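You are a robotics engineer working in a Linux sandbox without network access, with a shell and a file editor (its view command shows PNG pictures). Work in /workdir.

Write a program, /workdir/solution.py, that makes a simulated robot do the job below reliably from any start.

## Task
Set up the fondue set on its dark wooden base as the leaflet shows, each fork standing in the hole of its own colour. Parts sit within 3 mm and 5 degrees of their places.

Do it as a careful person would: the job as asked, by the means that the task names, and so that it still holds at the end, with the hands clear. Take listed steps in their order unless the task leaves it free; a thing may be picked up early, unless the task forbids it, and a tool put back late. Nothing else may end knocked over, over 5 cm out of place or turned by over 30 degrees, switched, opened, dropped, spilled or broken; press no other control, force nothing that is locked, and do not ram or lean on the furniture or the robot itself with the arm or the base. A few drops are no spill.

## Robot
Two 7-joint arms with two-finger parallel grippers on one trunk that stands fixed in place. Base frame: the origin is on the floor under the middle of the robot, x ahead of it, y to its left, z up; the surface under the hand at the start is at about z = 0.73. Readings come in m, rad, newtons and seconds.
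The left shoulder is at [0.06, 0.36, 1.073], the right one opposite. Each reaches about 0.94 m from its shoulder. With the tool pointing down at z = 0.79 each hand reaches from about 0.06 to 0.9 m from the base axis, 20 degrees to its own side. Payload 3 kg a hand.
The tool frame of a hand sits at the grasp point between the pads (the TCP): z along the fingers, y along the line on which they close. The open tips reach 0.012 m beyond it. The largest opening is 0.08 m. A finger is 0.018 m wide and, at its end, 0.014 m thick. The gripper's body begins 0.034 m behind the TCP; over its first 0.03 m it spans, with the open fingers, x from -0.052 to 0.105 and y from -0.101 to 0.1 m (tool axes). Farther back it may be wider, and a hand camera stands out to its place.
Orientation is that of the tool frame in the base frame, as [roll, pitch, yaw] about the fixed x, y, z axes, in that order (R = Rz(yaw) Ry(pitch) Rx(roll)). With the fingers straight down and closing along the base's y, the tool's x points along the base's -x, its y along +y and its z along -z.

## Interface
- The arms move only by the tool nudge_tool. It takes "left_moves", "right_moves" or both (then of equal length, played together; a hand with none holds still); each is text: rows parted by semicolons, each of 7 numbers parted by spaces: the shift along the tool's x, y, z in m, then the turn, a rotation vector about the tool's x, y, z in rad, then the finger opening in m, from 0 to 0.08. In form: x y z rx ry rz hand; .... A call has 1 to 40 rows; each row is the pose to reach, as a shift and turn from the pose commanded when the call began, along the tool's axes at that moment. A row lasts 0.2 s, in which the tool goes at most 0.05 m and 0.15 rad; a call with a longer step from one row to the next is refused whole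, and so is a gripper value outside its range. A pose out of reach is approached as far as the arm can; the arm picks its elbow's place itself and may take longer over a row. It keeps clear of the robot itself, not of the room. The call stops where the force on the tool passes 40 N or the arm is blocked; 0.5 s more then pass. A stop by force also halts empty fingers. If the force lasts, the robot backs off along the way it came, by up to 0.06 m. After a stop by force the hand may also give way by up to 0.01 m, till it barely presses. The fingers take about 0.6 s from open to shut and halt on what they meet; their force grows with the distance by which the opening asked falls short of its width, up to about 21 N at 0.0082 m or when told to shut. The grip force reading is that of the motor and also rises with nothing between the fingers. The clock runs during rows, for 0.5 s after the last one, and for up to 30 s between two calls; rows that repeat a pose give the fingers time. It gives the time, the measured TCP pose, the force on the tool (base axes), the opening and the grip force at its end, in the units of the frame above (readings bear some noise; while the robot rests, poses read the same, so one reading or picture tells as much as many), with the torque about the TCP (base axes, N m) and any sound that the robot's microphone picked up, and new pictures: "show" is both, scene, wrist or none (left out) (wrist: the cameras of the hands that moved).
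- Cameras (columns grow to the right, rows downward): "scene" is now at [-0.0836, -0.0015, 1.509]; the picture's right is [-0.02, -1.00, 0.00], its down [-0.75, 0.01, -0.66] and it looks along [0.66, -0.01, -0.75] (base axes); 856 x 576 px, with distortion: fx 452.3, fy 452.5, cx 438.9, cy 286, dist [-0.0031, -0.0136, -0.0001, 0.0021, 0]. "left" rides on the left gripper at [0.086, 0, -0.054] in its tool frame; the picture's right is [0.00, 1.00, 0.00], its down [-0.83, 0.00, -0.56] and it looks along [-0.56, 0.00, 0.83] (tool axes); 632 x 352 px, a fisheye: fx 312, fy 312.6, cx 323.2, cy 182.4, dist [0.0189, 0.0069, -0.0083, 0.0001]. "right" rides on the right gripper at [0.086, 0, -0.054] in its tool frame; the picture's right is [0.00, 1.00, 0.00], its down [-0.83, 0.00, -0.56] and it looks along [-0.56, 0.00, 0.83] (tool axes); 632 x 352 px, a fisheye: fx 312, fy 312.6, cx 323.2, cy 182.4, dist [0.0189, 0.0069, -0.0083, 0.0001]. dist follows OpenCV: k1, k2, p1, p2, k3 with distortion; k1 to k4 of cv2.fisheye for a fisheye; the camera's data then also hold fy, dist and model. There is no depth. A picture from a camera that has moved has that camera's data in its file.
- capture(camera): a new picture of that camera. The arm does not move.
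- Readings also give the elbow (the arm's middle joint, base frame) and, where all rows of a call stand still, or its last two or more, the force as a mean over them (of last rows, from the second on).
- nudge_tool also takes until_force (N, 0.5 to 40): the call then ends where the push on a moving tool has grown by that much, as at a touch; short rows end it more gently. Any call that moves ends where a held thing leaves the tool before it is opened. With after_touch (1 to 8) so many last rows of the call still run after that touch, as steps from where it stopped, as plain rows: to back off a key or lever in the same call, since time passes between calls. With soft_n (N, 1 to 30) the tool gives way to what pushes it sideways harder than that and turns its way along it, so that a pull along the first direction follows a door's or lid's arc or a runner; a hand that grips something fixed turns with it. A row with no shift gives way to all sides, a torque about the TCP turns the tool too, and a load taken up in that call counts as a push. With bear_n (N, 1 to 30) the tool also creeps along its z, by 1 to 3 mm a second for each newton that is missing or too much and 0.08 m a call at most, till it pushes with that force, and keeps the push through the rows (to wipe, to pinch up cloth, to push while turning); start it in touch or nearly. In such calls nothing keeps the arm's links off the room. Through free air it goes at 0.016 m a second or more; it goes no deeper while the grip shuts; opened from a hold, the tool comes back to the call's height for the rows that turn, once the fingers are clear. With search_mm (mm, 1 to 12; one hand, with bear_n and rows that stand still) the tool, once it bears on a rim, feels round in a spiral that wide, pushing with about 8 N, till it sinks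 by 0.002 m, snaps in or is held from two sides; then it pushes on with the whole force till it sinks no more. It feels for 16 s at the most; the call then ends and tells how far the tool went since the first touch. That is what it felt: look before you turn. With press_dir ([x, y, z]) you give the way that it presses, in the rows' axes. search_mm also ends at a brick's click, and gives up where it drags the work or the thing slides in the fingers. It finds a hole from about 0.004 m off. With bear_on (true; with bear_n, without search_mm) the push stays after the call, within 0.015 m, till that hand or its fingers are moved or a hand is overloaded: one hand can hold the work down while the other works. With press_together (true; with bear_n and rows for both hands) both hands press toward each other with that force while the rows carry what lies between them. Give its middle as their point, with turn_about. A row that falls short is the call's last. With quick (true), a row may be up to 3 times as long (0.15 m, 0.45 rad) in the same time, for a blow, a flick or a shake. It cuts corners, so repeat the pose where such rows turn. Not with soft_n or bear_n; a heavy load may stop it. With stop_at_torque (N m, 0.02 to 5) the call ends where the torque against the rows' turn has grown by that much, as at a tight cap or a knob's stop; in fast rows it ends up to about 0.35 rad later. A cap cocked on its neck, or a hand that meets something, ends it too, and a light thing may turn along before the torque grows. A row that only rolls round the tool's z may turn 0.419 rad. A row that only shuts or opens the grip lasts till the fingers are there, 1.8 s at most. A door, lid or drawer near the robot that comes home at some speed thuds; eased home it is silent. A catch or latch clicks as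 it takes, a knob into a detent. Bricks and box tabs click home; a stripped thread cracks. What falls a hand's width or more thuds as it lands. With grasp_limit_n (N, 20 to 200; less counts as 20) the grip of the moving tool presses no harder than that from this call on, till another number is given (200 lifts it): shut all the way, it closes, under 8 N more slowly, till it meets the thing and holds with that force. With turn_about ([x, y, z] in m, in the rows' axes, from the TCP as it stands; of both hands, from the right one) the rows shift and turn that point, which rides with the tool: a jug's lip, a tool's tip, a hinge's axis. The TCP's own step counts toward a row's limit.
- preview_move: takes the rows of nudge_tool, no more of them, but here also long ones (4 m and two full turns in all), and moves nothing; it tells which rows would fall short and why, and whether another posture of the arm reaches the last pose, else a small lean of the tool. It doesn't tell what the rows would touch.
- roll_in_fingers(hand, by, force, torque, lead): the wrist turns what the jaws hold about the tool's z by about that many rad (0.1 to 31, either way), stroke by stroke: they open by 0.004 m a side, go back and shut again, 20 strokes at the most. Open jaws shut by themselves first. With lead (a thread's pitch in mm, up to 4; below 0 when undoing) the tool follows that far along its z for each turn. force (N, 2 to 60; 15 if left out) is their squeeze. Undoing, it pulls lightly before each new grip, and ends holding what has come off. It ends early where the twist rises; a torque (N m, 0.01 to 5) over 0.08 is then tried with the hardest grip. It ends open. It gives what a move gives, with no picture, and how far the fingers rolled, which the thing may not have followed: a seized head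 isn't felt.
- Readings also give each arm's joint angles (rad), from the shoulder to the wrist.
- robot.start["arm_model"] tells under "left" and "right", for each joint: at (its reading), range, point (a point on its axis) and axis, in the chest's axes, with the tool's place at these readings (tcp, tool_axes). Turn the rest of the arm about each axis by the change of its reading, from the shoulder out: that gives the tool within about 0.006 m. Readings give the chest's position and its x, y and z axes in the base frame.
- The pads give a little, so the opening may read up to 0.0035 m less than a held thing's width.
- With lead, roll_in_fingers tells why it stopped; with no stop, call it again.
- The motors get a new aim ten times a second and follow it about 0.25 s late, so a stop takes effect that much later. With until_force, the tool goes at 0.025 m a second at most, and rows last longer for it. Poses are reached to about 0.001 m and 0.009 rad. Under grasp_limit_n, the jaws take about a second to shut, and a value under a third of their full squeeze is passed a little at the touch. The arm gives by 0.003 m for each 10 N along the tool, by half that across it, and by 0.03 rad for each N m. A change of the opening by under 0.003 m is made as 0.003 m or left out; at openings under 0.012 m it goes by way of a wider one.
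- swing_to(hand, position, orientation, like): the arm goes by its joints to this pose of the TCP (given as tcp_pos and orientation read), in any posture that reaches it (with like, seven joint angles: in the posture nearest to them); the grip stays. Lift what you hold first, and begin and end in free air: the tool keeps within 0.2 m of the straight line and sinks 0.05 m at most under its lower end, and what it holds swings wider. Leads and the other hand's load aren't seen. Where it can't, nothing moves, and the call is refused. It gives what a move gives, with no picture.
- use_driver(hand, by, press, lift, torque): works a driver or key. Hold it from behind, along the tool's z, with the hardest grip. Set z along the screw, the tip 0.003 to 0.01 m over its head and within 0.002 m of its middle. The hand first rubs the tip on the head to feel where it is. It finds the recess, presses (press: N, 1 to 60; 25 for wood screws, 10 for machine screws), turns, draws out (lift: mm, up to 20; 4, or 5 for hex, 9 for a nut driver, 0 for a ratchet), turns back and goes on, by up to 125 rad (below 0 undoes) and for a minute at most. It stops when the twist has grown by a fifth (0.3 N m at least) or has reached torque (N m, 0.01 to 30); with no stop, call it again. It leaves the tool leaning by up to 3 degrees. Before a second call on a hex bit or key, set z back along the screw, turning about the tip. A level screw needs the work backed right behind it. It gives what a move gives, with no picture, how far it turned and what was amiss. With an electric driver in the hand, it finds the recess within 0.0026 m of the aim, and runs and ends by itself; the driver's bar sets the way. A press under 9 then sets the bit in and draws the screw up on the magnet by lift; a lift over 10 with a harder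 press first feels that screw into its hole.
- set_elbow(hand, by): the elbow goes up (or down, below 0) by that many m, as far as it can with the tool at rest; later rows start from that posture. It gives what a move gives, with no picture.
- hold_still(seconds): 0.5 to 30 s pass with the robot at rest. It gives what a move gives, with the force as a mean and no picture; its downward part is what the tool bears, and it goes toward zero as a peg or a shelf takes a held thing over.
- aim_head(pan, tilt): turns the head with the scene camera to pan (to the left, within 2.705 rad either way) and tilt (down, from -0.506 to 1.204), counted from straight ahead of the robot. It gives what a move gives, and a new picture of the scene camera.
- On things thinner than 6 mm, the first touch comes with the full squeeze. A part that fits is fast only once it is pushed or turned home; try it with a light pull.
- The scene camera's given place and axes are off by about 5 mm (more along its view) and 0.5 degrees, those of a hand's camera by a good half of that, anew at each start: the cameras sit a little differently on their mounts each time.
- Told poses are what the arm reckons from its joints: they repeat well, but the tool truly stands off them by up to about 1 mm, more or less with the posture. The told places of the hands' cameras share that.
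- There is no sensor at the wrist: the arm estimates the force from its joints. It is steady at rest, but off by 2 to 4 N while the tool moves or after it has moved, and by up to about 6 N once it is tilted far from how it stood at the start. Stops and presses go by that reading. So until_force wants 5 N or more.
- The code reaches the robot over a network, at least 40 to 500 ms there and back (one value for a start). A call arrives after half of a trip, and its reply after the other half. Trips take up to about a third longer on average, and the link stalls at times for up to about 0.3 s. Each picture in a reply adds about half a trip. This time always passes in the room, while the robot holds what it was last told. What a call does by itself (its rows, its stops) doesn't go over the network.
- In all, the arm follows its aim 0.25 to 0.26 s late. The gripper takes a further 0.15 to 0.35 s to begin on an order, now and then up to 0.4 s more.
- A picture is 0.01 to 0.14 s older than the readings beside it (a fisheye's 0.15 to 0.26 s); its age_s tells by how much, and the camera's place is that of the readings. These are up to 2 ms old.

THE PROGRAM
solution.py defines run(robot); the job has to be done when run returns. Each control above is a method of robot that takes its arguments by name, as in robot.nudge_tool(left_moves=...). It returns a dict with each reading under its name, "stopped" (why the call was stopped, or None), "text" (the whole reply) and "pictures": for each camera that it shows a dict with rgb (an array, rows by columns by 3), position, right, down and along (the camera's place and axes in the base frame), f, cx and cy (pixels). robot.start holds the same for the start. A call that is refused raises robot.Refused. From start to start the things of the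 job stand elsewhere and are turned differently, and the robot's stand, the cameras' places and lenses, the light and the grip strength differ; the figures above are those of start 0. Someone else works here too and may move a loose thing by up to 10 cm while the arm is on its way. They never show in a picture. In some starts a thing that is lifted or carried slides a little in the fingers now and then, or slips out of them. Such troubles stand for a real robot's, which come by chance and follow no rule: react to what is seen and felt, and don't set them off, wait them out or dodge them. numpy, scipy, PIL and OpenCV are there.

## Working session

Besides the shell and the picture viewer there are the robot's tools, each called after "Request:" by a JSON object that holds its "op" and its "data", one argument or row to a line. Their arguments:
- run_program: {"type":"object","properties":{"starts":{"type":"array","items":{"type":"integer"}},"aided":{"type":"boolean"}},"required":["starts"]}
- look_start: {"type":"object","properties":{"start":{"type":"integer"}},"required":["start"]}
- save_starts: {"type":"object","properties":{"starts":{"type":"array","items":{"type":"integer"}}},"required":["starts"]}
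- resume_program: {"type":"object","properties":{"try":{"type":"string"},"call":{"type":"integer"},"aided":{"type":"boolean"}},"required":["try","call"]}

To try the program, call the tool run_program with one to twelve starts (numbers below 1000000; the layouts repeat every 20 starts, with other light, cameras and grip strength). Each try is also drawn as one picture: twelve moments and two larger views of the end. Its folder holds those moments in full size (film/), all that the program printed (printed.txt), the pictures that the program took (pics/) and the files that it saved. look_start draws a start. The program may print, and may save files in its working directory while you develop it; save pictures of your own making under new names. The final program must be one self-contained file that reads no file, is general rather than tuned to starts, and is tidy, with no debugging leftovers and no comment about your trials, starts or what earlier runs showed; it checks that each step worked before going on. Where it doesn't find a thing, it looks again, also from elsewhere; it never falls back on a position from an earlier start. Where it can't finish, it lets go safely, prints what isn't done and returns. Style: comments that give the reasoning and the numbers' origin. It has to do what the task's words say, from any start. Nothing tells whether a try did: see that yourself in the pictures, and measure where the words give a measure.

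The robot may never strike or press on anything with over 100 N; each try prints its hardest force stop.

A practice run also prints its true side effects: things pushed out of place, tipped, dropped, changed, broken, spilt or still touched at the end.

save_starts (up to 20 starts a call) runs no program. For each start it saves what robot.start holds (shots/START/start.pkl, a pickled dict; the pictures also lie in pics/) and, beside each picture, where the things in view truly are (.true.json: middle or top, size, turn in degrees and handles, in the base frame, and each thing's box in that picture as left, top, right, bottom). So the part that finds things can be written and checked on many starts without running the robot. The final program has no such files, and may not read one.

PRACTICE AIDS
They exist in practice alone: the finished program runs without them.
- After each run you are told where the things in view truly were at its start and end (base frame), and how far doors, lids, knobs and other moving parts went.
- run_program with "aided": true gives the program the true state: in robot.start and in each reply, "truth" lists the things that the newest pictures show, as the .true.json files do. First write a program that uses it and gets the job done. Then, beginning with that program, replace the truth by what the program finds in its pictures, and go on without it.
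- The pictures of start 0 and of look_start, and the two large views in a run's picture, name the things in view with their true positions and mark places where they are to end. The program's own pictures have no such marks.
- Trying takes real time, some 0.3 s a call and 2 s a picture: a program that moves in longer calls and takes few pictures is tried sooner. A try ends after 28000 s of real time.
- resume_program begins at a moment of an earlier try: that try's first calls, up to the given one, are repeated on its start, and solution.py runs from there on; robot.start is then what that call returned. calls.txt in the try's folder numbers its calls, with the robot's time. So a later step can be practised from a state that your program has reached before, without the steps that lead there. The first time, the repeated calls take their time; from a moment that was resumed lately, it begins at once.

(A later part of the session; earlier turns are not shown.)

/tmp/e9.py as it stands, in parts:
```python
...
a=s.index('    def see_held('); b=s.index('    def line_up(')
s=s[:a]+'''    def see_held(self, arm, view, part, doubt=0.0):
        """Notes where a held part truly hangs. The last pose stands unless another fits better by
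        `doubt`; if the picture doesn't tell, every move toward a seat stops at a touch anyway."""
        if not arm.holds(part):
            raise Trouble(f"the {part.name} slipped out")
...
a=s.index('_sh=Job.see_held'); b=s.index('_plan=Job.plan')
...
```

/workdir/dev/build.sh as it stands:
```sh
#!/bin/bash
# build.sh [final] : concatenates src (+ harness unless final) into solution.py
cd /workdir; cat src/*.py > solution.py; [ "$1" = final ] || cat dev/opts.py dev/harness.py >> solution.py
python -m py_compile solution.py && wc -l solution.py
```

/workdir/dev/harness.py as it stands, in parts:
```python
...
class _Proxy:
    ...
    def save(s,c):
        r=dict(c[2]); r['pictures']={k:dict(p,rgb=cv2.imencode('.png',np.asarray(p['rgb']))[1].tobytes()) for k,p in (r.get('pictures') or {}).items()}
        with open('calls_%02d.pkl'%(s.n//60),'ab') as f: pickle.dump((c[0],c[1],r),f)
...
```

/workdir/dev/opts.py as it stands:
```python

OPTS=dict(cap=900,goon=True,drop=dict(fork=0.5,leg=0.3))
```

```bash
cd /workdir; sed -n 283,412p src/60_job.py; ls runs/048_start1001/pics | head -150 | tr '\n' ' '; cat dev/pics.py dev/harness.py | head -150
```

```text
            touched = arm.glide(tool.shifted(-0.006 * Z), 0.003, until_force=6)
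            if touched and arm.pose.p[2] < tool.p[2] + 0.005:
                arm.glide(arm.pose.shifted(-0.003 * Z))         # which the arm's give makes 8 N
                arm.glide(arm.pose.shifted(shift), 0.005, until_force=15)
                rod.pose = rod.pose.shifted(0.5 * (arm.pose.p - tool.p) * (1, 1, 0) @ base.R)
        finally:
            arm.glide(arm.pose.shifted(STAND_OFF * Z), 0.01)
        self.check_board()
        return True

    def take_apart(self, part):
        """Where the set itself, or what fell on it, keeps the hand from a part, takes the last parts
        back to where they were laid out till there is room, and then that one. Tells whether it did."""
        moved = [other for other in reversed(self.steps)
                 if other is not part and not other.is_near(other.home)]
        poses, seat, part.seat, count = [other.pose for other in moved], part.seat, part.home, 0
        if not part.is_near(part.home) and self.plan(part, moved).score > LEAST_SCORE:
            for n, other in enumerate(moved, 1):
                if count or not self.table.is_free(other, other.home):
                    break
                other.pose = other.home
                count = n * (self.plan(part).score > LEAST_SCORE)
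        part.seat = seat
        for other, pose in zip(moved, poses):
            other.pose = pose
        for other in moved[:count] + [part][:count]:
            self.stand(other, other.home)
        return count > 0

    @contextmanager
    def trying(self, plan):
        """Where a grip fails, the part is sought anew and other grips on it are preferred."""
        try:
            yield
        except Trouble:
            plan.part.failed_grips.append(plan.tool)
            plan.part.lost = True
            raise

    def approach(self, part):
        """Brings a hand over a part, where the close view confirms the planned grip."""
        missed_at = None
        for _ in range(6):
            if part.lies and not part.located and not part.lost:
                self.confirm(part)
            if part.lost:
                self.seek(part)
            plan = self.plan(part)
            if plan.score < LEAST_SCORE and self.make_room(part):
                continue
            if plan.score <= 0:
                if self.draw_out(part):
                    continue
                part.lost = not self.take_apart(part)
                raise Trouble(f"no grip on the {part.name} had room and reach")
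            arm = plan.arm
            if isinstance(part, Collar) and arm is not self.base_seen_by:
                # In the hand it will hide the base, so this arm measures that beforehand.
                self.refit_base(self.hand_view(0.1 * Z, 0.3, [arm]))
            arm.set_opening(plan.opening)
            with self.trying(plan):
                view = self.travel(arm, plan.way_in[0])
            # Found again just where this view had missed it, it has not moved: the view is at fault.
            if missed_at and np.linalg.norm(missed_at(part.middle) - part.pose(part.middle)) < 0.003:
                return plan
            expected = part.pose
            seen = self.inspect(view, part, anywhere=not part.fallen)
            missed_at = None if seen else part.pose
            if seen and not part.is_near(expected):
                self.confirm(part)
            elif seen and (part.located or not part.lies):
                # Each look shifts things a little, so a grip at hand need not be the very best.
                nearby = self.plan(part, over=arm)
                if nearby.score > 0.8 * min(plan.score, 0.4):
                    return nearby
        raise Trouble(f"the {part.name} is not where it seemed to be")

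    def grasp(self, plan):
        """Goes into the planned grip and shuts the fingers. A side grip has little of the pads
        on the rod, so it feels for the surface under it."""
        arm, part, (*way, tool) = plan.arm, plan.part, plan.way_in
        rows = straight([arm.pose, *way, tool.shifted(0.003 * plan.sideways * Z)], 0.004)
        if plan.sideways:
            rows += straight([rows[-1], tool.shifted(-0.004 * Z)], 0.0015)
        arm.set_opening(plan.opening)
        touched = arm.run(rows, until_force=8)
        if touched and np.linalg.norm(arm.pose.p - tool.p) > 0.006 * plan.sideways:
            raise Trouble(f"the fingers met something on the way to the {part.name}")
        if plan.sideways:
            # The tips must not scrape. Short of a touch, the arm may have given by 2 mm.
            arm.glide(arm.pose.shifted((0.001 if touched else 0.002) * Z))
        arm.set_opening(0.0)
        # A skewed rod that is jammed swings square once it is lifted.
        jammed = plan.sideways and part.widths[1] < arm.width < plan.opening - 0.004
        if not (arm.holds(part) or jammed):
            raise Trouble(f"the fingers closed on {arm.width * 1000:.1f} mm, not on the {part.name}")
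        # Wherever the hand has come to stand, the pads bring the part to their middle.
        aside = arm.pose.R[:, 1] * (arm.pose.R[:, 1] @ (arm.pose.p - tool.p))
        part.pose = part.dropped_at = None
        part.gripped = part.in_hand = arm.pose.inv() @ plan.source.shifted(aside)

    def lift(self, plan):
        """Lifts a part clear and makes sure that it hangs well."""
        arm, part = plan.arm, plan.part
        start, rise, guard = arm.pose, part.sink + SLIDE_ROOM, {}
        if plan.sideways:
            start, rise = start.shifted(self.table.way_out(arm, part)), max(rise, SIDE_LIFT)
            guard["until_force"] = 20           # in case the fingers have caught a rack instead
        goal = start.shifted(rise * Z)
        if arm.run(straight([arm.pose, start, goal], 0.008) + [goal] * 2, show=True, **guard):
            arm.set_opening(plan.opening)
            raise Trouble(f"the {part.name} is held back")
        self.see_held(arm, arm.view(), part)
        if np.linalg.norm(part.in_hand.inv().p - part.gripped.inv().p) > 0.008:
            raise Trouble(f"the {part.name} has slid too far in the fingers to be carried")

    def hand_over(self, plan):
        """Holds a rod up for the other hand, which takes it by its top. Gives the transfer by
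        which that hand goes on."""
        table, rod, giver, taker = self.table, plan.part, plan.arm, self.other(plan.arm)
        self.see_held(giver, self.travel(giver, plan.target @ rod.in_hand.inv(), rod), rod)
        pose, hand = giver.pose @ rod.in_hand, [(giver.pose, HAND), (giver.pose, fingers(giver.width))]
        surface = np.concatenate([place(solid.points(FINE)) for place, solid in hand])
        for looks in range(4):
            heights = table.heights()
            plan = self.plan_onward([Grips(taker, heights, rod, reading, askew=True).avoid(surface)
                                     for reading in rod.readings(pose)], heights)
            if plan.score <= 0:
                raise Trouble(f"the other hand has no grip on the {rod.name}")
            # From straight above, the camera would see it end on.
000_left.json 000_left.png 000_right.json 000_right.png 000_scene.json 000_scene.png 002_left.json 002_left.png 005_right.json 005_right.png 006_scene.json 006_scene.png 007_right.json 007_right.png 009_right.json 009_right.png 010_right.json 010_right.png 012_right.json 012_right.png 015_left.json 015_left.png 017_left.json 017_left.png 019_left.json 019_left.png 022_right.json 022_right.png 025_right.json 025_right.png 030_right.json 030_right.png 031_right.json 031_right.png 033_right.json 033_right.png 034_right.json 034_right.png 040_right.json 040_right.png 042_right.json 042_right.png 047_right.json 047_right.png 048_right.json 048_right.png 049_right.json 049_right.png 051_right.json 051_right.png 056_right.json 056_right.png 057_right.json 057_right.png 061_right.json 061_right.png 062_right.json 062_right.png 063_right.json 063_right.png 065_right.json 065_right.png 070_right.json 070_right.png 071_right.json 071_right.png 075_right.json 075_right.png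 076_right.json 076_right.png 077_right.json 077_right.png 079_right.json 079_right.png 083_right.json 083_right.png 085_right.json 085_right.png 088_right.json 088_right.png 090_right.json 090_right.png 091_right.json 091_right.png 092_right.json 092_right.png 097_right.json 097_right.png 098_right.json 098_right.png 102_right.json 102_right.png 103_right.json 103_right.png 104_right.json 104_right.png 105_right.json 105_right.png 110_right.json 110_right.png 111_right.json 111_right.png 115_right.json 115_right.png 116_right.json 116_right.png 117_right.json 117_right.png 118_right.json 118_right.png 123_right.json 123_right.png 124_right.json 124_right.png 127_right.json 127_right.png 129_right.json 129_right.png 130_right.json 130_right.png 131_right.json 131_right.png 135_right.json 135_right.png 137_right.json 137_right.png 140_right.json 140_right.png 141_right.json 141_right.png 142_right.json 142_right.png 144_right.json 144_right.png 148_right.json 148_right.png # pics.py RUN "[calls]" [width] [cols] : the pictures of these calls -> /tmp/a.png
import sys; exec(open('/workdir/dev/lib.py').read())
a=sys.argv; C=None; ims=[];tags=[]; w=int(a[3]) if len(a)>3 else 500
for run,calls in zip(a[1].split(','),eval(a[2]) if ',' in a[1] else [eval(a[2])]):
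  C=calls_of(run)
  for c in calls:
    while not C[c][2]['pictures']: c+=1
    k,p=list(C[c][2]['pictures'].items())[0]; im=Image.fromarray(p['rgb']); im=im.rotate(180) if k!='scene' else im
    ims.append(im.resize((w,w*im.height//im.width),Image.LANCZOS)); tags.append('%s #%d'%(run[-3:],c))
sheet(ims,int(a[4]) if len(a)>4 else 3,tags=tags)


# ======================= DEV HARNESS (not part of the final program) =======================
import glob, pickle, time, traceback, json, os
np.set_printoptions(suppress=True, linewidth=220)
_NAMES={'burner cup':Cup,'burner crown':Crown,'stand leg':Leg,'pot ring':Ring,'cheese pot':Pot,'splash collar':Collar,'fondue fork':Fork}
def _mm(v,n=1): return np.round(np.asarray(v,float)*1e3,n)
def _elbow(r,side):
    a=[a for a in _J.arms if a.side==side][0]; R=Rotation.from_euler('xyz',r[side+'_orientation']).as_matrix(); d=np.array(r[side+'_elbow'])-Posture(a,np.array(r[side+'_tcp_pos']),R).elbow
    return 'e%d/%d'%(np.linalg.norm(d)*1e3,d[2]*1e3)
class _Proxy:
    def __init__(s,robot): s.r=robot; s.start=robot.start; s.Refused=robot.Refused; s.n=0; s.log=[]; s.truth=robot.start.get('truth'); s.save(('start',{},robot.start))
    def save(s,c):
        r=dict(c[2]); r['pictures']={k:dict(p,rgb=cv2.imencode('.png',np.asarray(p['rgb']))[1].tobytes()) for k,p in (r.get('pictures') or {}).items()}
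        with open('calls_%02d.pkl'%(s.n//60),'ab') as f: pickle.dump((c[0],c[1],r),f)
    def __getattr__(s,name):
        def call(**k):
            if s.n>=OPTS.get('cap',520): raise RuntimeError('CAP')
            s.n+=1; r=getattr(s.r,name)(**k); s.save((name,k,r))
            if r.get('truth'): s.truth=r['truth']
            s.last=r
            side='left' if 'left_moves' in k else 'right' if 'right_moves' in k else None
            if side:
                o={a:b for a,b in k.items() if 'moves' not in a and a!='press_dir'}
                extra=r['text'] if (r['stopped'] and 'as much as was asked' not in r['stopped']) or 'search_mm' in k or 'out of reach' in r['text'] or 'hear' in r['text'] or 'sound' in r['text'] else ''
                print('   #%d t%.0f %s rows %d %s -> p %s F %s w %.1f %s %s'%(s.n,r['clock'],side[0].upper(),k[side+'_moves'].count(';')+1,o,_mm(r[side+'_tcp_pos']),np.round(r[side+'_contact_force'],1),r[side+'_gripper_width']*1e3,('TOUCH ' if r['stopped'] else '')+_elbow(r,side),extra[:420].replace('\n',' | ')),flush=True)
            else: print('   #%d %s %s'%(s.n,name,k),flush=True)
            return r
        return call
_P=None;_J=None;_V=[]
def _kind_of(outline): return getattr(outline,'__self__',None)
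_search=search
_Q=[None];_MUTE=[False]
def _log(fit,v,k,guess,tag=''):
    name=k.name if k else 'base'; g=guess.at(np.zeros(6)); t=''
    if k and _P.truth:
        c=fit.pose(k.middle); T=[u for u in _P.truth if _NAMES.get(u['name']) is type(k)]
        if T: u=min(T,key=lambda u:np.linalg.norm(c-u['centre'])); t='| vs truth %s tilt %.1f yaw %.1f'%(_mm(c-u['centre']),u['tilt'],u['yaw'])
    if k and k.period: a,b=k.marks_found(v,fit.pose); tag+=' marks %.2f/%d'%(a/max(b,1),b)
    if k and not k.shows(v,fit): tag+=' NOSHOW'
    print('      fit[%d] %s sup %.2f view %.2f p %s d %s tilt %.1f yaw %.1f%s %s'%(len(_V),name,fit.support,fit.in_view,_mm(fit.pose.p),_mm(fit.pose.p-g.p),np.degrees(fit.pose.tilt),np.degrees(fit.pose.yaw),tag,t),flush=True)
    _V.append(0); pickle.dump(dict(call=_P.n,name=name,tint=getattr(k,'tint',None),askew=getattr(k,'askew',False),held=k is not None and k.pose is None,gR=k.gripped.R if k and k.gripped else None,support=fit.support,pose=(fit.pose.p,fit.pose.R),guess=(g.p,g.R),sigma=guess.sigma,frame=(guess.frame.p,guess.frame.R),cam=(v.pose.p,v.pose.R),lost=bool(k and k.lost),cast=v.arm.cast if v.arm else _J.head_cast,screens=[(p.p,p.R,so.tubes,so.boxes) for p,so in v.screens]),_FF); _FF.flush()
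def search(views,outline,guess):
    fit=_search(views,outline,guess); v=views[0]; k=_kind_of(outline)
    if v.fisheye and (k or outline in (base_marks,all_marks)):
        if _Q[0] is not None: _Q[0].append((fit,v,k,guess))
        else: _log(fit,v,k,guess)
    return fit
_fr=fit_round
def fit_round(view,part,pose,*a):
    old,_Q[0]=_Q[0],[]
    try: fit=_fr(view,part,pose,*a)
    finally: _Q[0]=old
    if view.fisheye and old is None: _log(fit,view,part,Guess(pose,np.ones(6)))
    return fit
_sh=Job.see_held
def _see(s,arm,view,part,**k):
    _Q[0]=q=[]; old=part.in_hand
    try: _sh(s,arm,view,part,**k)
    finally: _Q[0]=None
    pose=arm.pose@part.in_hand; b=max(q,key=lambda f:f[0].merit)[0]
    _log(rate(view,part.outline,pose),view,part,Guess(arm.pose@old,np.ones(6)),' %s tcp %s best %.2f %s'%('kept' if part.in_hand is old else 'held',_mm(part.in_hand.inv().p),b.support,_mm(b.pose.p-pose.p)))
Job.see_held=_see
_plan=Job.plan
def _show(pl,tag): print('   %s %s %s score %.2f merit %.2f lean %.0f%s grip %s target %s'%(tag,pl.part.name,pl.arm.side,pl.score,pl.merit,np.degrees(np.arccos(-pl.tool.axis[2])),' HANDOVER' if pl.to_hand_over else ' LAY o%.0f'%(pl.opening*1e3) if pl.sideways else '',_mm((pl.source.inv()@pl.tool).p,0),_mm((_J.table.base.inv()@pl.target).p,0)))
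def _pl(s,*a,**k): pl=_plan(s,*a,**k); _show(pl,'plan'); return pl
Job.plan=_pl
_grasp=Job.grasp
def _gr(s,pl): _show(pl,'GRASP'); _grasp(s,pl)
Job.grasp=_gr
_find=Table.find
def _fi(s,view,part,*a):
    _Q[0]=[]; t=time.process_time(); _MUTE[0]=True
    try: ok=_find(s,view,part,*a)
    finally: _Q[0]=None; _MUTE[0]=False
    print('   find %s %s %.0fs'%(part.name,ok,time.process_time()-t))
    if ok:
        v=view.behind(s.screens(part)); g=Guess(s.base@part.pose,np.full(6,1e-5)); _log(refine([v],part.outline,g,reaches=(1.5,)),v,part,g,' FOUND')
    return ok
Table.find=_fi
_loc=Table.locate
def _lo(s,rod,a,b):
    _Q[0]=[]
    try: ok=_loc(s,rod,a,b)
    finally: _Q[0]=None
    v=b.behind(s.screens(rod)); p=s.base@rod.pose; n=[unit(np.cross(p.axis,p(rod.barrel_middle)-w.pose.p)) for w in (a,b)]
    _log(rate(v,rod.outline,p),v,rod,Guess(p,np.ones(6)),' LOCATE %s first %.2f dihedral %.0f'%(ok,rate(a.behind(s.screens(rod)),rod.outline,p).support,np.degrees(np.arccos(abs(n[0]@n[1])))))
    return ok
Table.locate=_lo
_wo=Table.way_out
def _w0(s,*a): r=_wo(s,*a); print('   way_out',_mm(r)); return r
Table.way_out=_w0
_ff=fit_rod
def fit_rod(view,part,pose,sg):
    old,_Q[0]=_Q[0],[]
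    try: fit=_ff(view,part,pose,sg)
    finally: _Q[0]=old
    if old is None: _log(fit,view,part,Guess(pose,np.ones(6)),' loose')
    return fit
# ---- practice drops: OPTS['drop'] maps a part's name to the shares of its carries at which the fingers open
_COUNT={}; _RND=np.random.default_rng()
_follow=Arm.follow
_insert=Job.insert
_DROP=[None]
def _ins(s,arm,part,target):
    q=OPTS.get('drop',{}).get(part.name,[]); n=_COUNT.get(part.name,0)
    if not part.fallen and not getattr(part,'tried_drop',0):
        part.tried_drop=1
        _COUNT[part.name]=n+1
        if isinstance(q,float): _DROP[0]=_RND.uniform(.05,.97) if _RND.random()<q else None
        elif n<len(q) and q[n] is not None: _DROP[0]=q[n]
    _insert(s,arm,part,target)
def _fo(arm,route):
    if _DROP[0] is None or arm.opening: return _follow(arm,route)
    share,_DROP[0]=_DROP[0],None; k=max(int(share*len(route)),1); arm.run(route[:k]); w=arm.width
    arm.opening=min(w+.014,.08); arm.run(straight([arm.pose,route[min(k+1,len(route)-1)]],.012)+[route[min(k+1,len(route)-1)]]*2); arm.set_opening(0.0)
    print('PRACTICE DROP'); raise Trouble('practice drop')
Job.insert=_ins; Arm.follow=_fo
_lay=Job.lay_out_steps
def _l(s):
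    _lay(s)
    if OPTS.get('only'): s.steps=[p for i,p in enumerate(s.steps) if i in OPTS['only']]
Job.lay_out_steps=_l
def _pz(p): return None if p is None else (p.p,p.R)
def _zp(p): return None if p is None else Pose(*p)
_carry=Job.carry
def _ca(s,part):
    T=s.table; ix=T.parts.index
    pickle.dump(dict(base=_pz(T.base),leaflet=_pz(T.leaflet),clutter=T.clutter,head=_pz(s.head_error),casts=[s.head_cast]+[a.cast for a in s.arms],arms=[(_pz(a.mount_error),a.opening) for a in s.arms],steps=[ix(p) for p in s.steps],
        parts=[dict(kind=type(p).__name__,pose=_pz(p.pose),seat=_pz(p.seat),home=_pz(p.home),drop=_pz(p.dropped_at),tint=getattr(p,'tint',None),allowed=p.allowed,lost=p.lost,jostled=p.jostled,fallen=p.fallen,askew=p.askew,rests=[ix(q) for q in p.rests_on]) for p in T.parts]),open('state_%03d.pkl'%_P.n,'wb'))
    _carry(s,part)
Job.carry=_ca
def _restore(s,path):
    d=pickle.load(open(path,'rb')); T=s.table=Table(_zp(d['base']),Pose()); T.leaflet=_zp(d['leaflet']); T.clutter=d['clutter']; s.head_error=_zp(d['head'])
    s.head_cast,s.arms[0].cast,s.arms[1].cast=d.get('casts',np.ones((3,3)))
    for a,(m,o) in zip(s.arms,d['arms']): a.mount_error=_zp(m); a.opening=o
    T.parts=[globals()[q['kind']](_zp(q['pose'])) for q in d['parts']]
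    for p,q in zip(T.parts,d['parts']): p.seat=_zp(q['seat']); p.home=_zp(q.get('home') or pickle.load(open(sorted(glob.glob(os.path.dirname(path)+'/state_*'))[0],'rb'))['parts'][T.parts.index(p)]['pose']); p.dropped_at=_zp(q.get('drop',q['pose'] if q['lost'] else None)); p.tint=q['tint']; p.allowed=q['allowed']; p.lost=q['lost']; p.fallen=q['fallen']; p.askew=q.get('askew',False); p.jostled=q.get('jostled',False); p.rests_on=[T.parts[i] for i in q['rests']]
    s.steps=[T.parts[i] for i in d['steps']]
if OPTS.get('state'):
```

```bash
cd /workdir; python - <<'E'
from PIL import Image, ImageDraw
ns=[51,56,57,61,62,63,65,70,75]
S=Image.new('RGB',(3*632,3*352))
for i,n in enumerate(ns):
    im=Image.open(f'runs/048_start1001/pics/{n:03d}_right.png').convert('RGB').rotate(180); ImageDraw.Draw(im).text((5,5),str(n),fill='yellow'); S.paste(im,(i%3*632,i//3*352))
S.save('/tmp/a.png')
E
sed -n 150,200p dev/harness.py; grep -n "def measure" -A45 src/40_table.py; grep -n "def fit_round" -A45 src/*.py
```

```text
            try: return _asm(s,left)
            except Trouble as t: print('GAVE UP',t); left.remove(next(p for p in left if p.misfit>p.allowed))
    Job.assemble=_a
def _trace(name):
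    f=getattr(Job,name)
    def g(s,*a,**k):
        print('%s %s'%(name.upper(),' '.join(x.name for x in a if isinstance(x,Part))),flush=True); r=f(s,*a,**k)
        if name in('carry',):
            p=[x for x in a if isinstance(x,Part)][0]
            if p.pose is not None and p.seat is not None: o=p.seat.inv()@p.pose; print('   => %s off %s tilt %.1f yaw %.1f misfit %s'%(p.name,_mm(o(p.middle)-p.middle),np.degrees(o.tilt),np.degrees(o.yaw),round(p.misfit,2)))
        return r
    setattr(Job,name,g)
for _n in('survey','seek','assign_forks','hand_over','insert','carry','review','stand','take_apart','draw_out','confirm','check_board','square_up'):
    if hasattr(Job,_n): _trace(_n)
_init=Job.__init__
def _i(s,r):
    global _J; _J=s; _init(s,r)
Job.__init__=_i
_cal=Arm.calibrate
def _c(s): _cal(s); print('   calib',s.side,np.round(s.cast,2),'%.2f'%s.mount_support,_mm(s.mount_error.p),np.round(rotvec(s.mount_error.R),4))
Arm.calibrate=_c
_T=[]
def _ti(s,*a): Exception.__init__(s,*a); _T.append('#%d %s'%(_P.n,'SLIP' if 'left the tool' in str(a[0])[:90] else 'PD' if 'practice' in str(a[0]) else str(a[0])[:48]))
Trouble.__init__=_ti
_run=run
def run(robot):
    global _P,_FF
    import sys; out=sys.stdout; sys.stdout=open('log.txt','w')
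    _P=_Proxy(robot); _FF=open('fits.pkl','wb'); t=time.time(); tb=''
    try: _run(_P)
    except Exception: tb=traceback.format_exc(); print(tb)
    print('END calls %d real %.0f s cpu %.0f s'%(_P.n,time.time()-t,time.process_time()))
    sys.stdout.close(); sys.stdout=out
    print(tb[-700:],'TROUBLES',', '.join(_T),'misfits',' '.join('%s%.1f'%(p.name[:2],p.misfit) for p in _J.steps),[l for l in open('log.txt') if l.startswith('Not done')])
289:    def measure_rod(self, view, rod, pose):
290-        # A rod that is in a socket is nearer to its middle than an earlier look can tell.
291-        socket = rod.socket_at(pose)
292-        if socket:
293-            return search([view], rod.outline, Guess(self.base @ socket, IN_SOCKET))
294-        pose, on_end = self.base @ pose, pose.tilt < UPSET
295-        if rod.located and not rod.lost:
296-            return fit_rod(view, rod, pose, LOCATED)
297-        rests = resting(self.heights(*self.of(Rod)), rod, pose(rod.barrel_middle),
298-                        Z if on_end else pose.axis, view.pose.p)
299-        rested = max(rests, key=lambda rest: rest.axis @ pose.axis, default=pose)
300-        return fit_rod(view, rod, rested, ON_END if on_end else LYING)
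301-
302-    def locate(self, rod, first, second):
303-        """Fits a fallen rod to the view in which it was last measured and to one more at once;
304-        tells whether both bear the fit out."""
305-        views, pose = [view.behind(self.screens(rod)) for view in (first, second)], self.base @ rod.pose
306-        planes = unit([np.cross(pose.axis, view.pose.p - pose.p) for view in views])
307-        if abs(planes[0] @ planes[1]) < np.cos(np.radians(15)):
308-            starts = (pose, triangulate(views, rod, pose))
309-            guesses = [one_sided(rod, start, first.pose.p) for start in starts]
310-        else:
311-            # Two views in one plane with it tell no more of its distance than how it can rest did.
312-            guesses = [Guess(pose, LOCATED, pose @ Pose(rod.barrel_middle))]
313-        fit = max((search(views, rod.outline, guess) for guess in guesses), key=lambda fit: fit.merit)
314-        self.note(rod, fit)
315-        rod.located = rod.shows(views[0], fit) and all(
316-            rate(view, rod.outline, fit.pose).support > 0.45 for view in views)
317-        rod.lost = not rod.located
318-        return rod.located
319-
320:    def measure(self, view, part, pose):
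321-        """The fit of a part near a pose in the base's frame, or None if it isn't seen there."""
322-        view = view.behind(self.screens(part))
323-        if isinstance(part, Rod):
324-            fit = self.measure_rod(view, part, pose)
325-            # Many things look like a fork's handle, so a lost one must show its steel too.
326-            needed = 0.4 * (part.lost and not part.socket_at(self.base.inv() @ fit.pose))
327-        else:
328-            fit = fit_round(view, part, self.base @ pose, pose is part.pose and part.misfit < 1)
329-            # The head camera's word on the turn is only a first guess; a hand's must be sure.
330-            needed = 0.6 if view.arm else 0.0
331-        if part.period and needed:
332-            found, in_sight = part.marks_found(view, fit.pose)
333-            if found < needed * max(in_sight, 16):
334-                return None
335-        return fit if part.shows(view, fit) else None
336-
337-    def note(self, part, fit):
338-        """Takes a part's pose from a fit, or counts it as lost if there is none."""
339-        part.located &= not part.lost
340-        part.lost = fit is None
341-        if fit:
342-            part.pose = self.base.inv() @ fit.pose
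343-            part.fallen = isinstance(part, Rod) and not part.socket_at(part.pose)
344-        part.askew |= part.fallen
345-        return not part.lost
346-
347-    def within_sight(self, view, level):
348-        """The cells at which things are sought: round the board and, for a hand camera, up to 0.5 m
349-        from it, where a fork's handle is 6 pixels wide."""
350-        distance = np.linalg.norm(HeightMap.places(level) - view.pose.p, axis=-1)
351-        return (self.beyond_board(level) < 0.35) & (distance < (0.5 if view.arm else np.inf))
352-
353-    def round_guesses(self, view, part):
354-        """Poses in which a part stands on the board or the table and has round edges in the picture."""
355-        level = self.base.p[2] + part.stands_at
356-        scores = roundness(view, part.circles, HeightMap.places(level)) * self.within_sight(view, level)
357-        return [upright(cell_place(cell, level)) for cell in peaks(scores, 8)]
358-
359-    def dropped_guesses(self, view, part):
360-        """The same within 0.1 m of where a part was dropped. There it may have landed on anything,
361-        and at a tilt, so planes of all heights and slopes are tried."""
362-        floor, drop, guesses = self.heights(part), self.base(part.dropped_at.p), []
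363-        window = grid(*[(0.1 + part.radius, HeightMap.CELL)] * 2, (0, 1))[:, :, 0]
364-        top = floor.heights[floor.cells(drop + window)].max()
365-        for tilt in np.radians(np.arange(0, 49, 12)):
src/40_table.py:158:def fit_round(view, part, pose, was_seated):
src/40_table.py-159-    """Fits a round part that stands near `pose`. Its turn is sought all round if the picture
src/40_table.py-160-    holds the whole of it; else, where one stray edge could pass for its marks, only nearby."""
src/40_table.py-161-    def guess(pose, sigma):
src/40_table.py-162-        # The top is what shows best, so a tilt is counted about that.
src/40_table.py-163-        return Guess(pose, sigma, pose @ Pose(part.height * Z))
src/40_table.py-164-
src/40_table.py-165-    def evidence(turn):
src/40_table.py-166-        # Half of the marks lie on some edge by chance. A part in its seat is seldom turned.
src/40_table.py-167-        found, in_sight = part.marks_found(view, spun(fit.pose, turn))
src/40_table.py-168-        return found - (0.3 if was_seated and abs(turn) < 0.05 else 0.5) * in_sight
src/40_table.py-169-
src/40_table.py-170-    fit = search([view], lambda eye: part.unhidden(part.edges(eye), eye),
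src/40_table.py-171-                 guess(pose, [0.005, 0.005, 0.004, 0.1, 0.1, 0]))
src/40_table.py-172-    if part.period:
src/40_table.py-173-        whole = view.frames(view.project(fit.pose(part.skin))).mean() > 0.9
src/40_table.py-174-        span = part.period / 2 if whole else 0.1
src/40_table.py-175-        # Steps of 1 mm at its rim, which is two or three pixels in a close view.
src/40_table.py-176-        turned = spun(fit.pose, max(np.arange(-span, span, 0.001 / part.radius), key=evidence))
src/40_table.py-177-        fit = search([view], part.outline, guess(turned, [0.002, 0.002, 0.002, 0.03, 0.03, 0.04]))
src/40_table.py-178-    return fit
src/40_table.py-179-
src/40_table.py-180-
src/40_table.py-181-class Table:
src/40_table.py-182-    """The base's pose, and all else relative to it, so that a better look at the base sets the
src/40_table.py-183-    rest right as well."""
src/40_table.py-184-
src/40_table.py-185-    def __init__(self, base, leaflet):
src/40_table.py-186-        self.base, self.leaflet = base, base.inv() @ leaflet
src/40_table.py-187-        self.parts = []
src/40_table.py-188-        self.clutter = np.zeros((0, 3))
src/40_table.py-189-
src/40_table.py-190-    def of(self, kind):
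src/40_table.py-191-        return [part for part in self.parts if isinstance(part, kind)]
src/40_table.py-192-
src/40_table.py-193-    def standing(self, *but):
src/40_table.py-194-        return [part for part in self.parts if part.pose is not None and part not in but]
src/40_table.py-195-
src/40_table.py-196-    def screens(self, but=None):
src/40_table.py-197-        """What may hide things from a camera, without the part or the FIXTURES looked at."""
src/40_table.py-198-        return ([(self.base, FIXTURES)] * (but is not FIXTURES) + [(self.base @ self.leaflet, LEAFLET)]
src/40_table.py-199-                + [(self.base @ part.pose, part) for part in self.standing(but)])
src/40_table.py-200-
src/40_table.py-201-    def heights(self, *but):
src/40_table.py-202-        level = self.base.p[2] - BOARD_THICKNESS
src/40_table.py-203-        heights = HeightMap(level, HeightMap(level))
```

View /tmp/a.png

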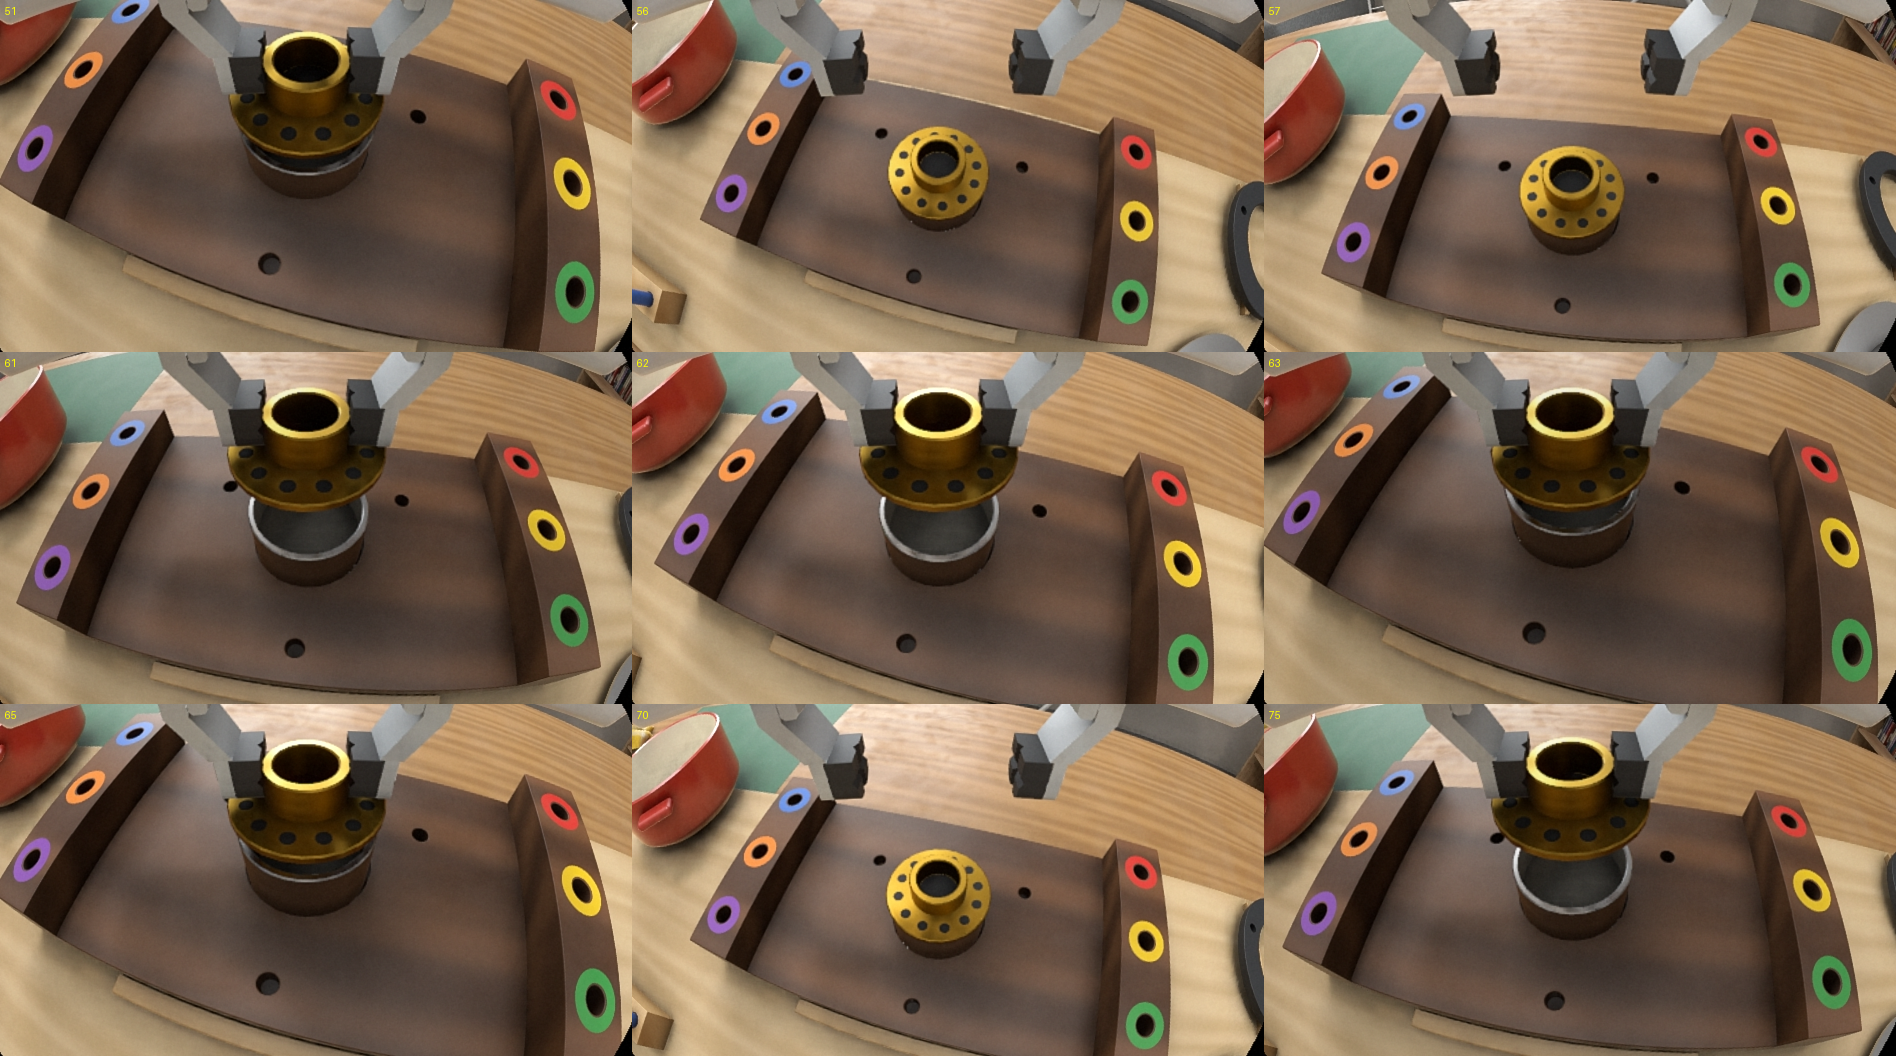

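```bash
cd /workdir; printf '\nOPTS=dict(cap=120,only=[0,1])\n' > dev/opts.py; dev/build.sh; sed -n 143,152p dev/harness.py
```

```text
2856 solution.py
    Job.prepare=_w
if OPTS.get('goon'):
    _asm=Job.assemble
    def _a(s,steps):
        if steps is not s.steps: return _asm(s,steps)
        left=list(steps)
        while True:
            try: return _asm(s,left)
            except Trouble as t: print('GAVE UP',t); left.remove(next(p for p in left if p.misfit>p.allowed))
    Job.assemble=_a
```

Request:
{"op": "run_program", "data": {
  "starts": [1001],
  "aided": true
}}

```text
start 1001: the program ran to its end; ended at 361 s after 117 calls; force stops 0; side effects: none; picture: runs/049_start1001/film.png
truly, at the start (base frame, m): burner cup middle [0.485, 0.174, 0.753], turned -177.0 degrees; burner crown middle [0.558, -0.161, 0.751], turned 37.0 degrees; stand leg middle [0.565, -0.25, 0.786], turned 90.0 degrees; stand leg middle [0.565, -0.295, 0.786], turned 90.0 degrees; stand leg middle [0.565, -0.34, 0.786], turned 90.0 degrees; pot ring middle [0.745, -0.53, 0.751], turned 90.0 degrees; cheese pot middle [0.785, 0.111, 0.779], turned 134.0 degrees; splash collar middle [0.587, -0.45, 0.751], turned 90.0 degrees; fondue fork middle [0.575, 0.153, 0.836], turned 90.0 degrees; fondue fork middle [0.575, 0.027, 0.836], turned 90.0 degrees; fondue fork middle [0.575, 0.195, 0.836], turned 90.0 degrees; fondue fork middle [0.575, -0.015, 0.836], turned 90.0 degrees; fondue fork middle [0.575, 0.111, 0.836], turned 90.0 degrees; fondue fork middle [0.575, 0.069, 0.836], turned 90.0 degrees; fondue leaflet middle [0.4, -0.4, 0.863], turned 90.0 degrees; fondue parts board middle [0.665, -0.2, 0.749], turned 90.0 degrees
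truly, at the end (base frame, m): burner cup middle [0.726, -0.2, 0.767], turned 165.0 degrees; burner crown middle [0.725, -0.201, 0.79], turned -9.0 degrees; stand leg middle [0.565, -0.25, 0.786], turned 90.0 degrees; stand leg middle [0.565, -0.295, 0.786], turned 90.0 degrees; stand leg middle [0.565, -0.34, 0.786], turned 90.0 degrees; pot ring middle [0.745, -0.53, 0.751], turned 90.0 degrees; cheese pot middle [0.785, 0.111, 0.779], turned 134.0 degrees; splash collar middle [0.587, -0.45, 0.751], turned 90.0 degrees; fondue fork middle [0.575, 0.153, 0.836], turned 90.0 degrees; fondue fork middle [0.575, 0.027, 0.836], turned 90.0 degrees; fondue fork middle [0.575, 0.195, 0.836], turned 90.0 degrees; fondue fork middle [0.575, -0.015, 0.836], turned 90.0 degrees; fondue fork middle [0.575, 0.111, 0.836], turned 90.0 degrees; fondue fork middle [0.575, 0.069, 0.836], turned 90.0 degrees; fondue leaflet middle [0.4, -0.4, 0.863], turned 90.0 degrees; teal t-shirt middle [0.468, 0.478, 0.752], its own corners (two of the hem, then the upper outer ends) [[0.426, 0.498, 0.731], [0.461, 0.464, 0.752], [0.384, 0.545, 0.733], [0.436, 0.404, 0.731]], the middle of its top edge [0.568, 0.556, 0.734], 24% lying open
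 TROUBLES #116 the crown did not get to its place misfits cu0.5 cr1.9 ['Not done: the crown did not get to its place. Not in place: crown.\n']
```

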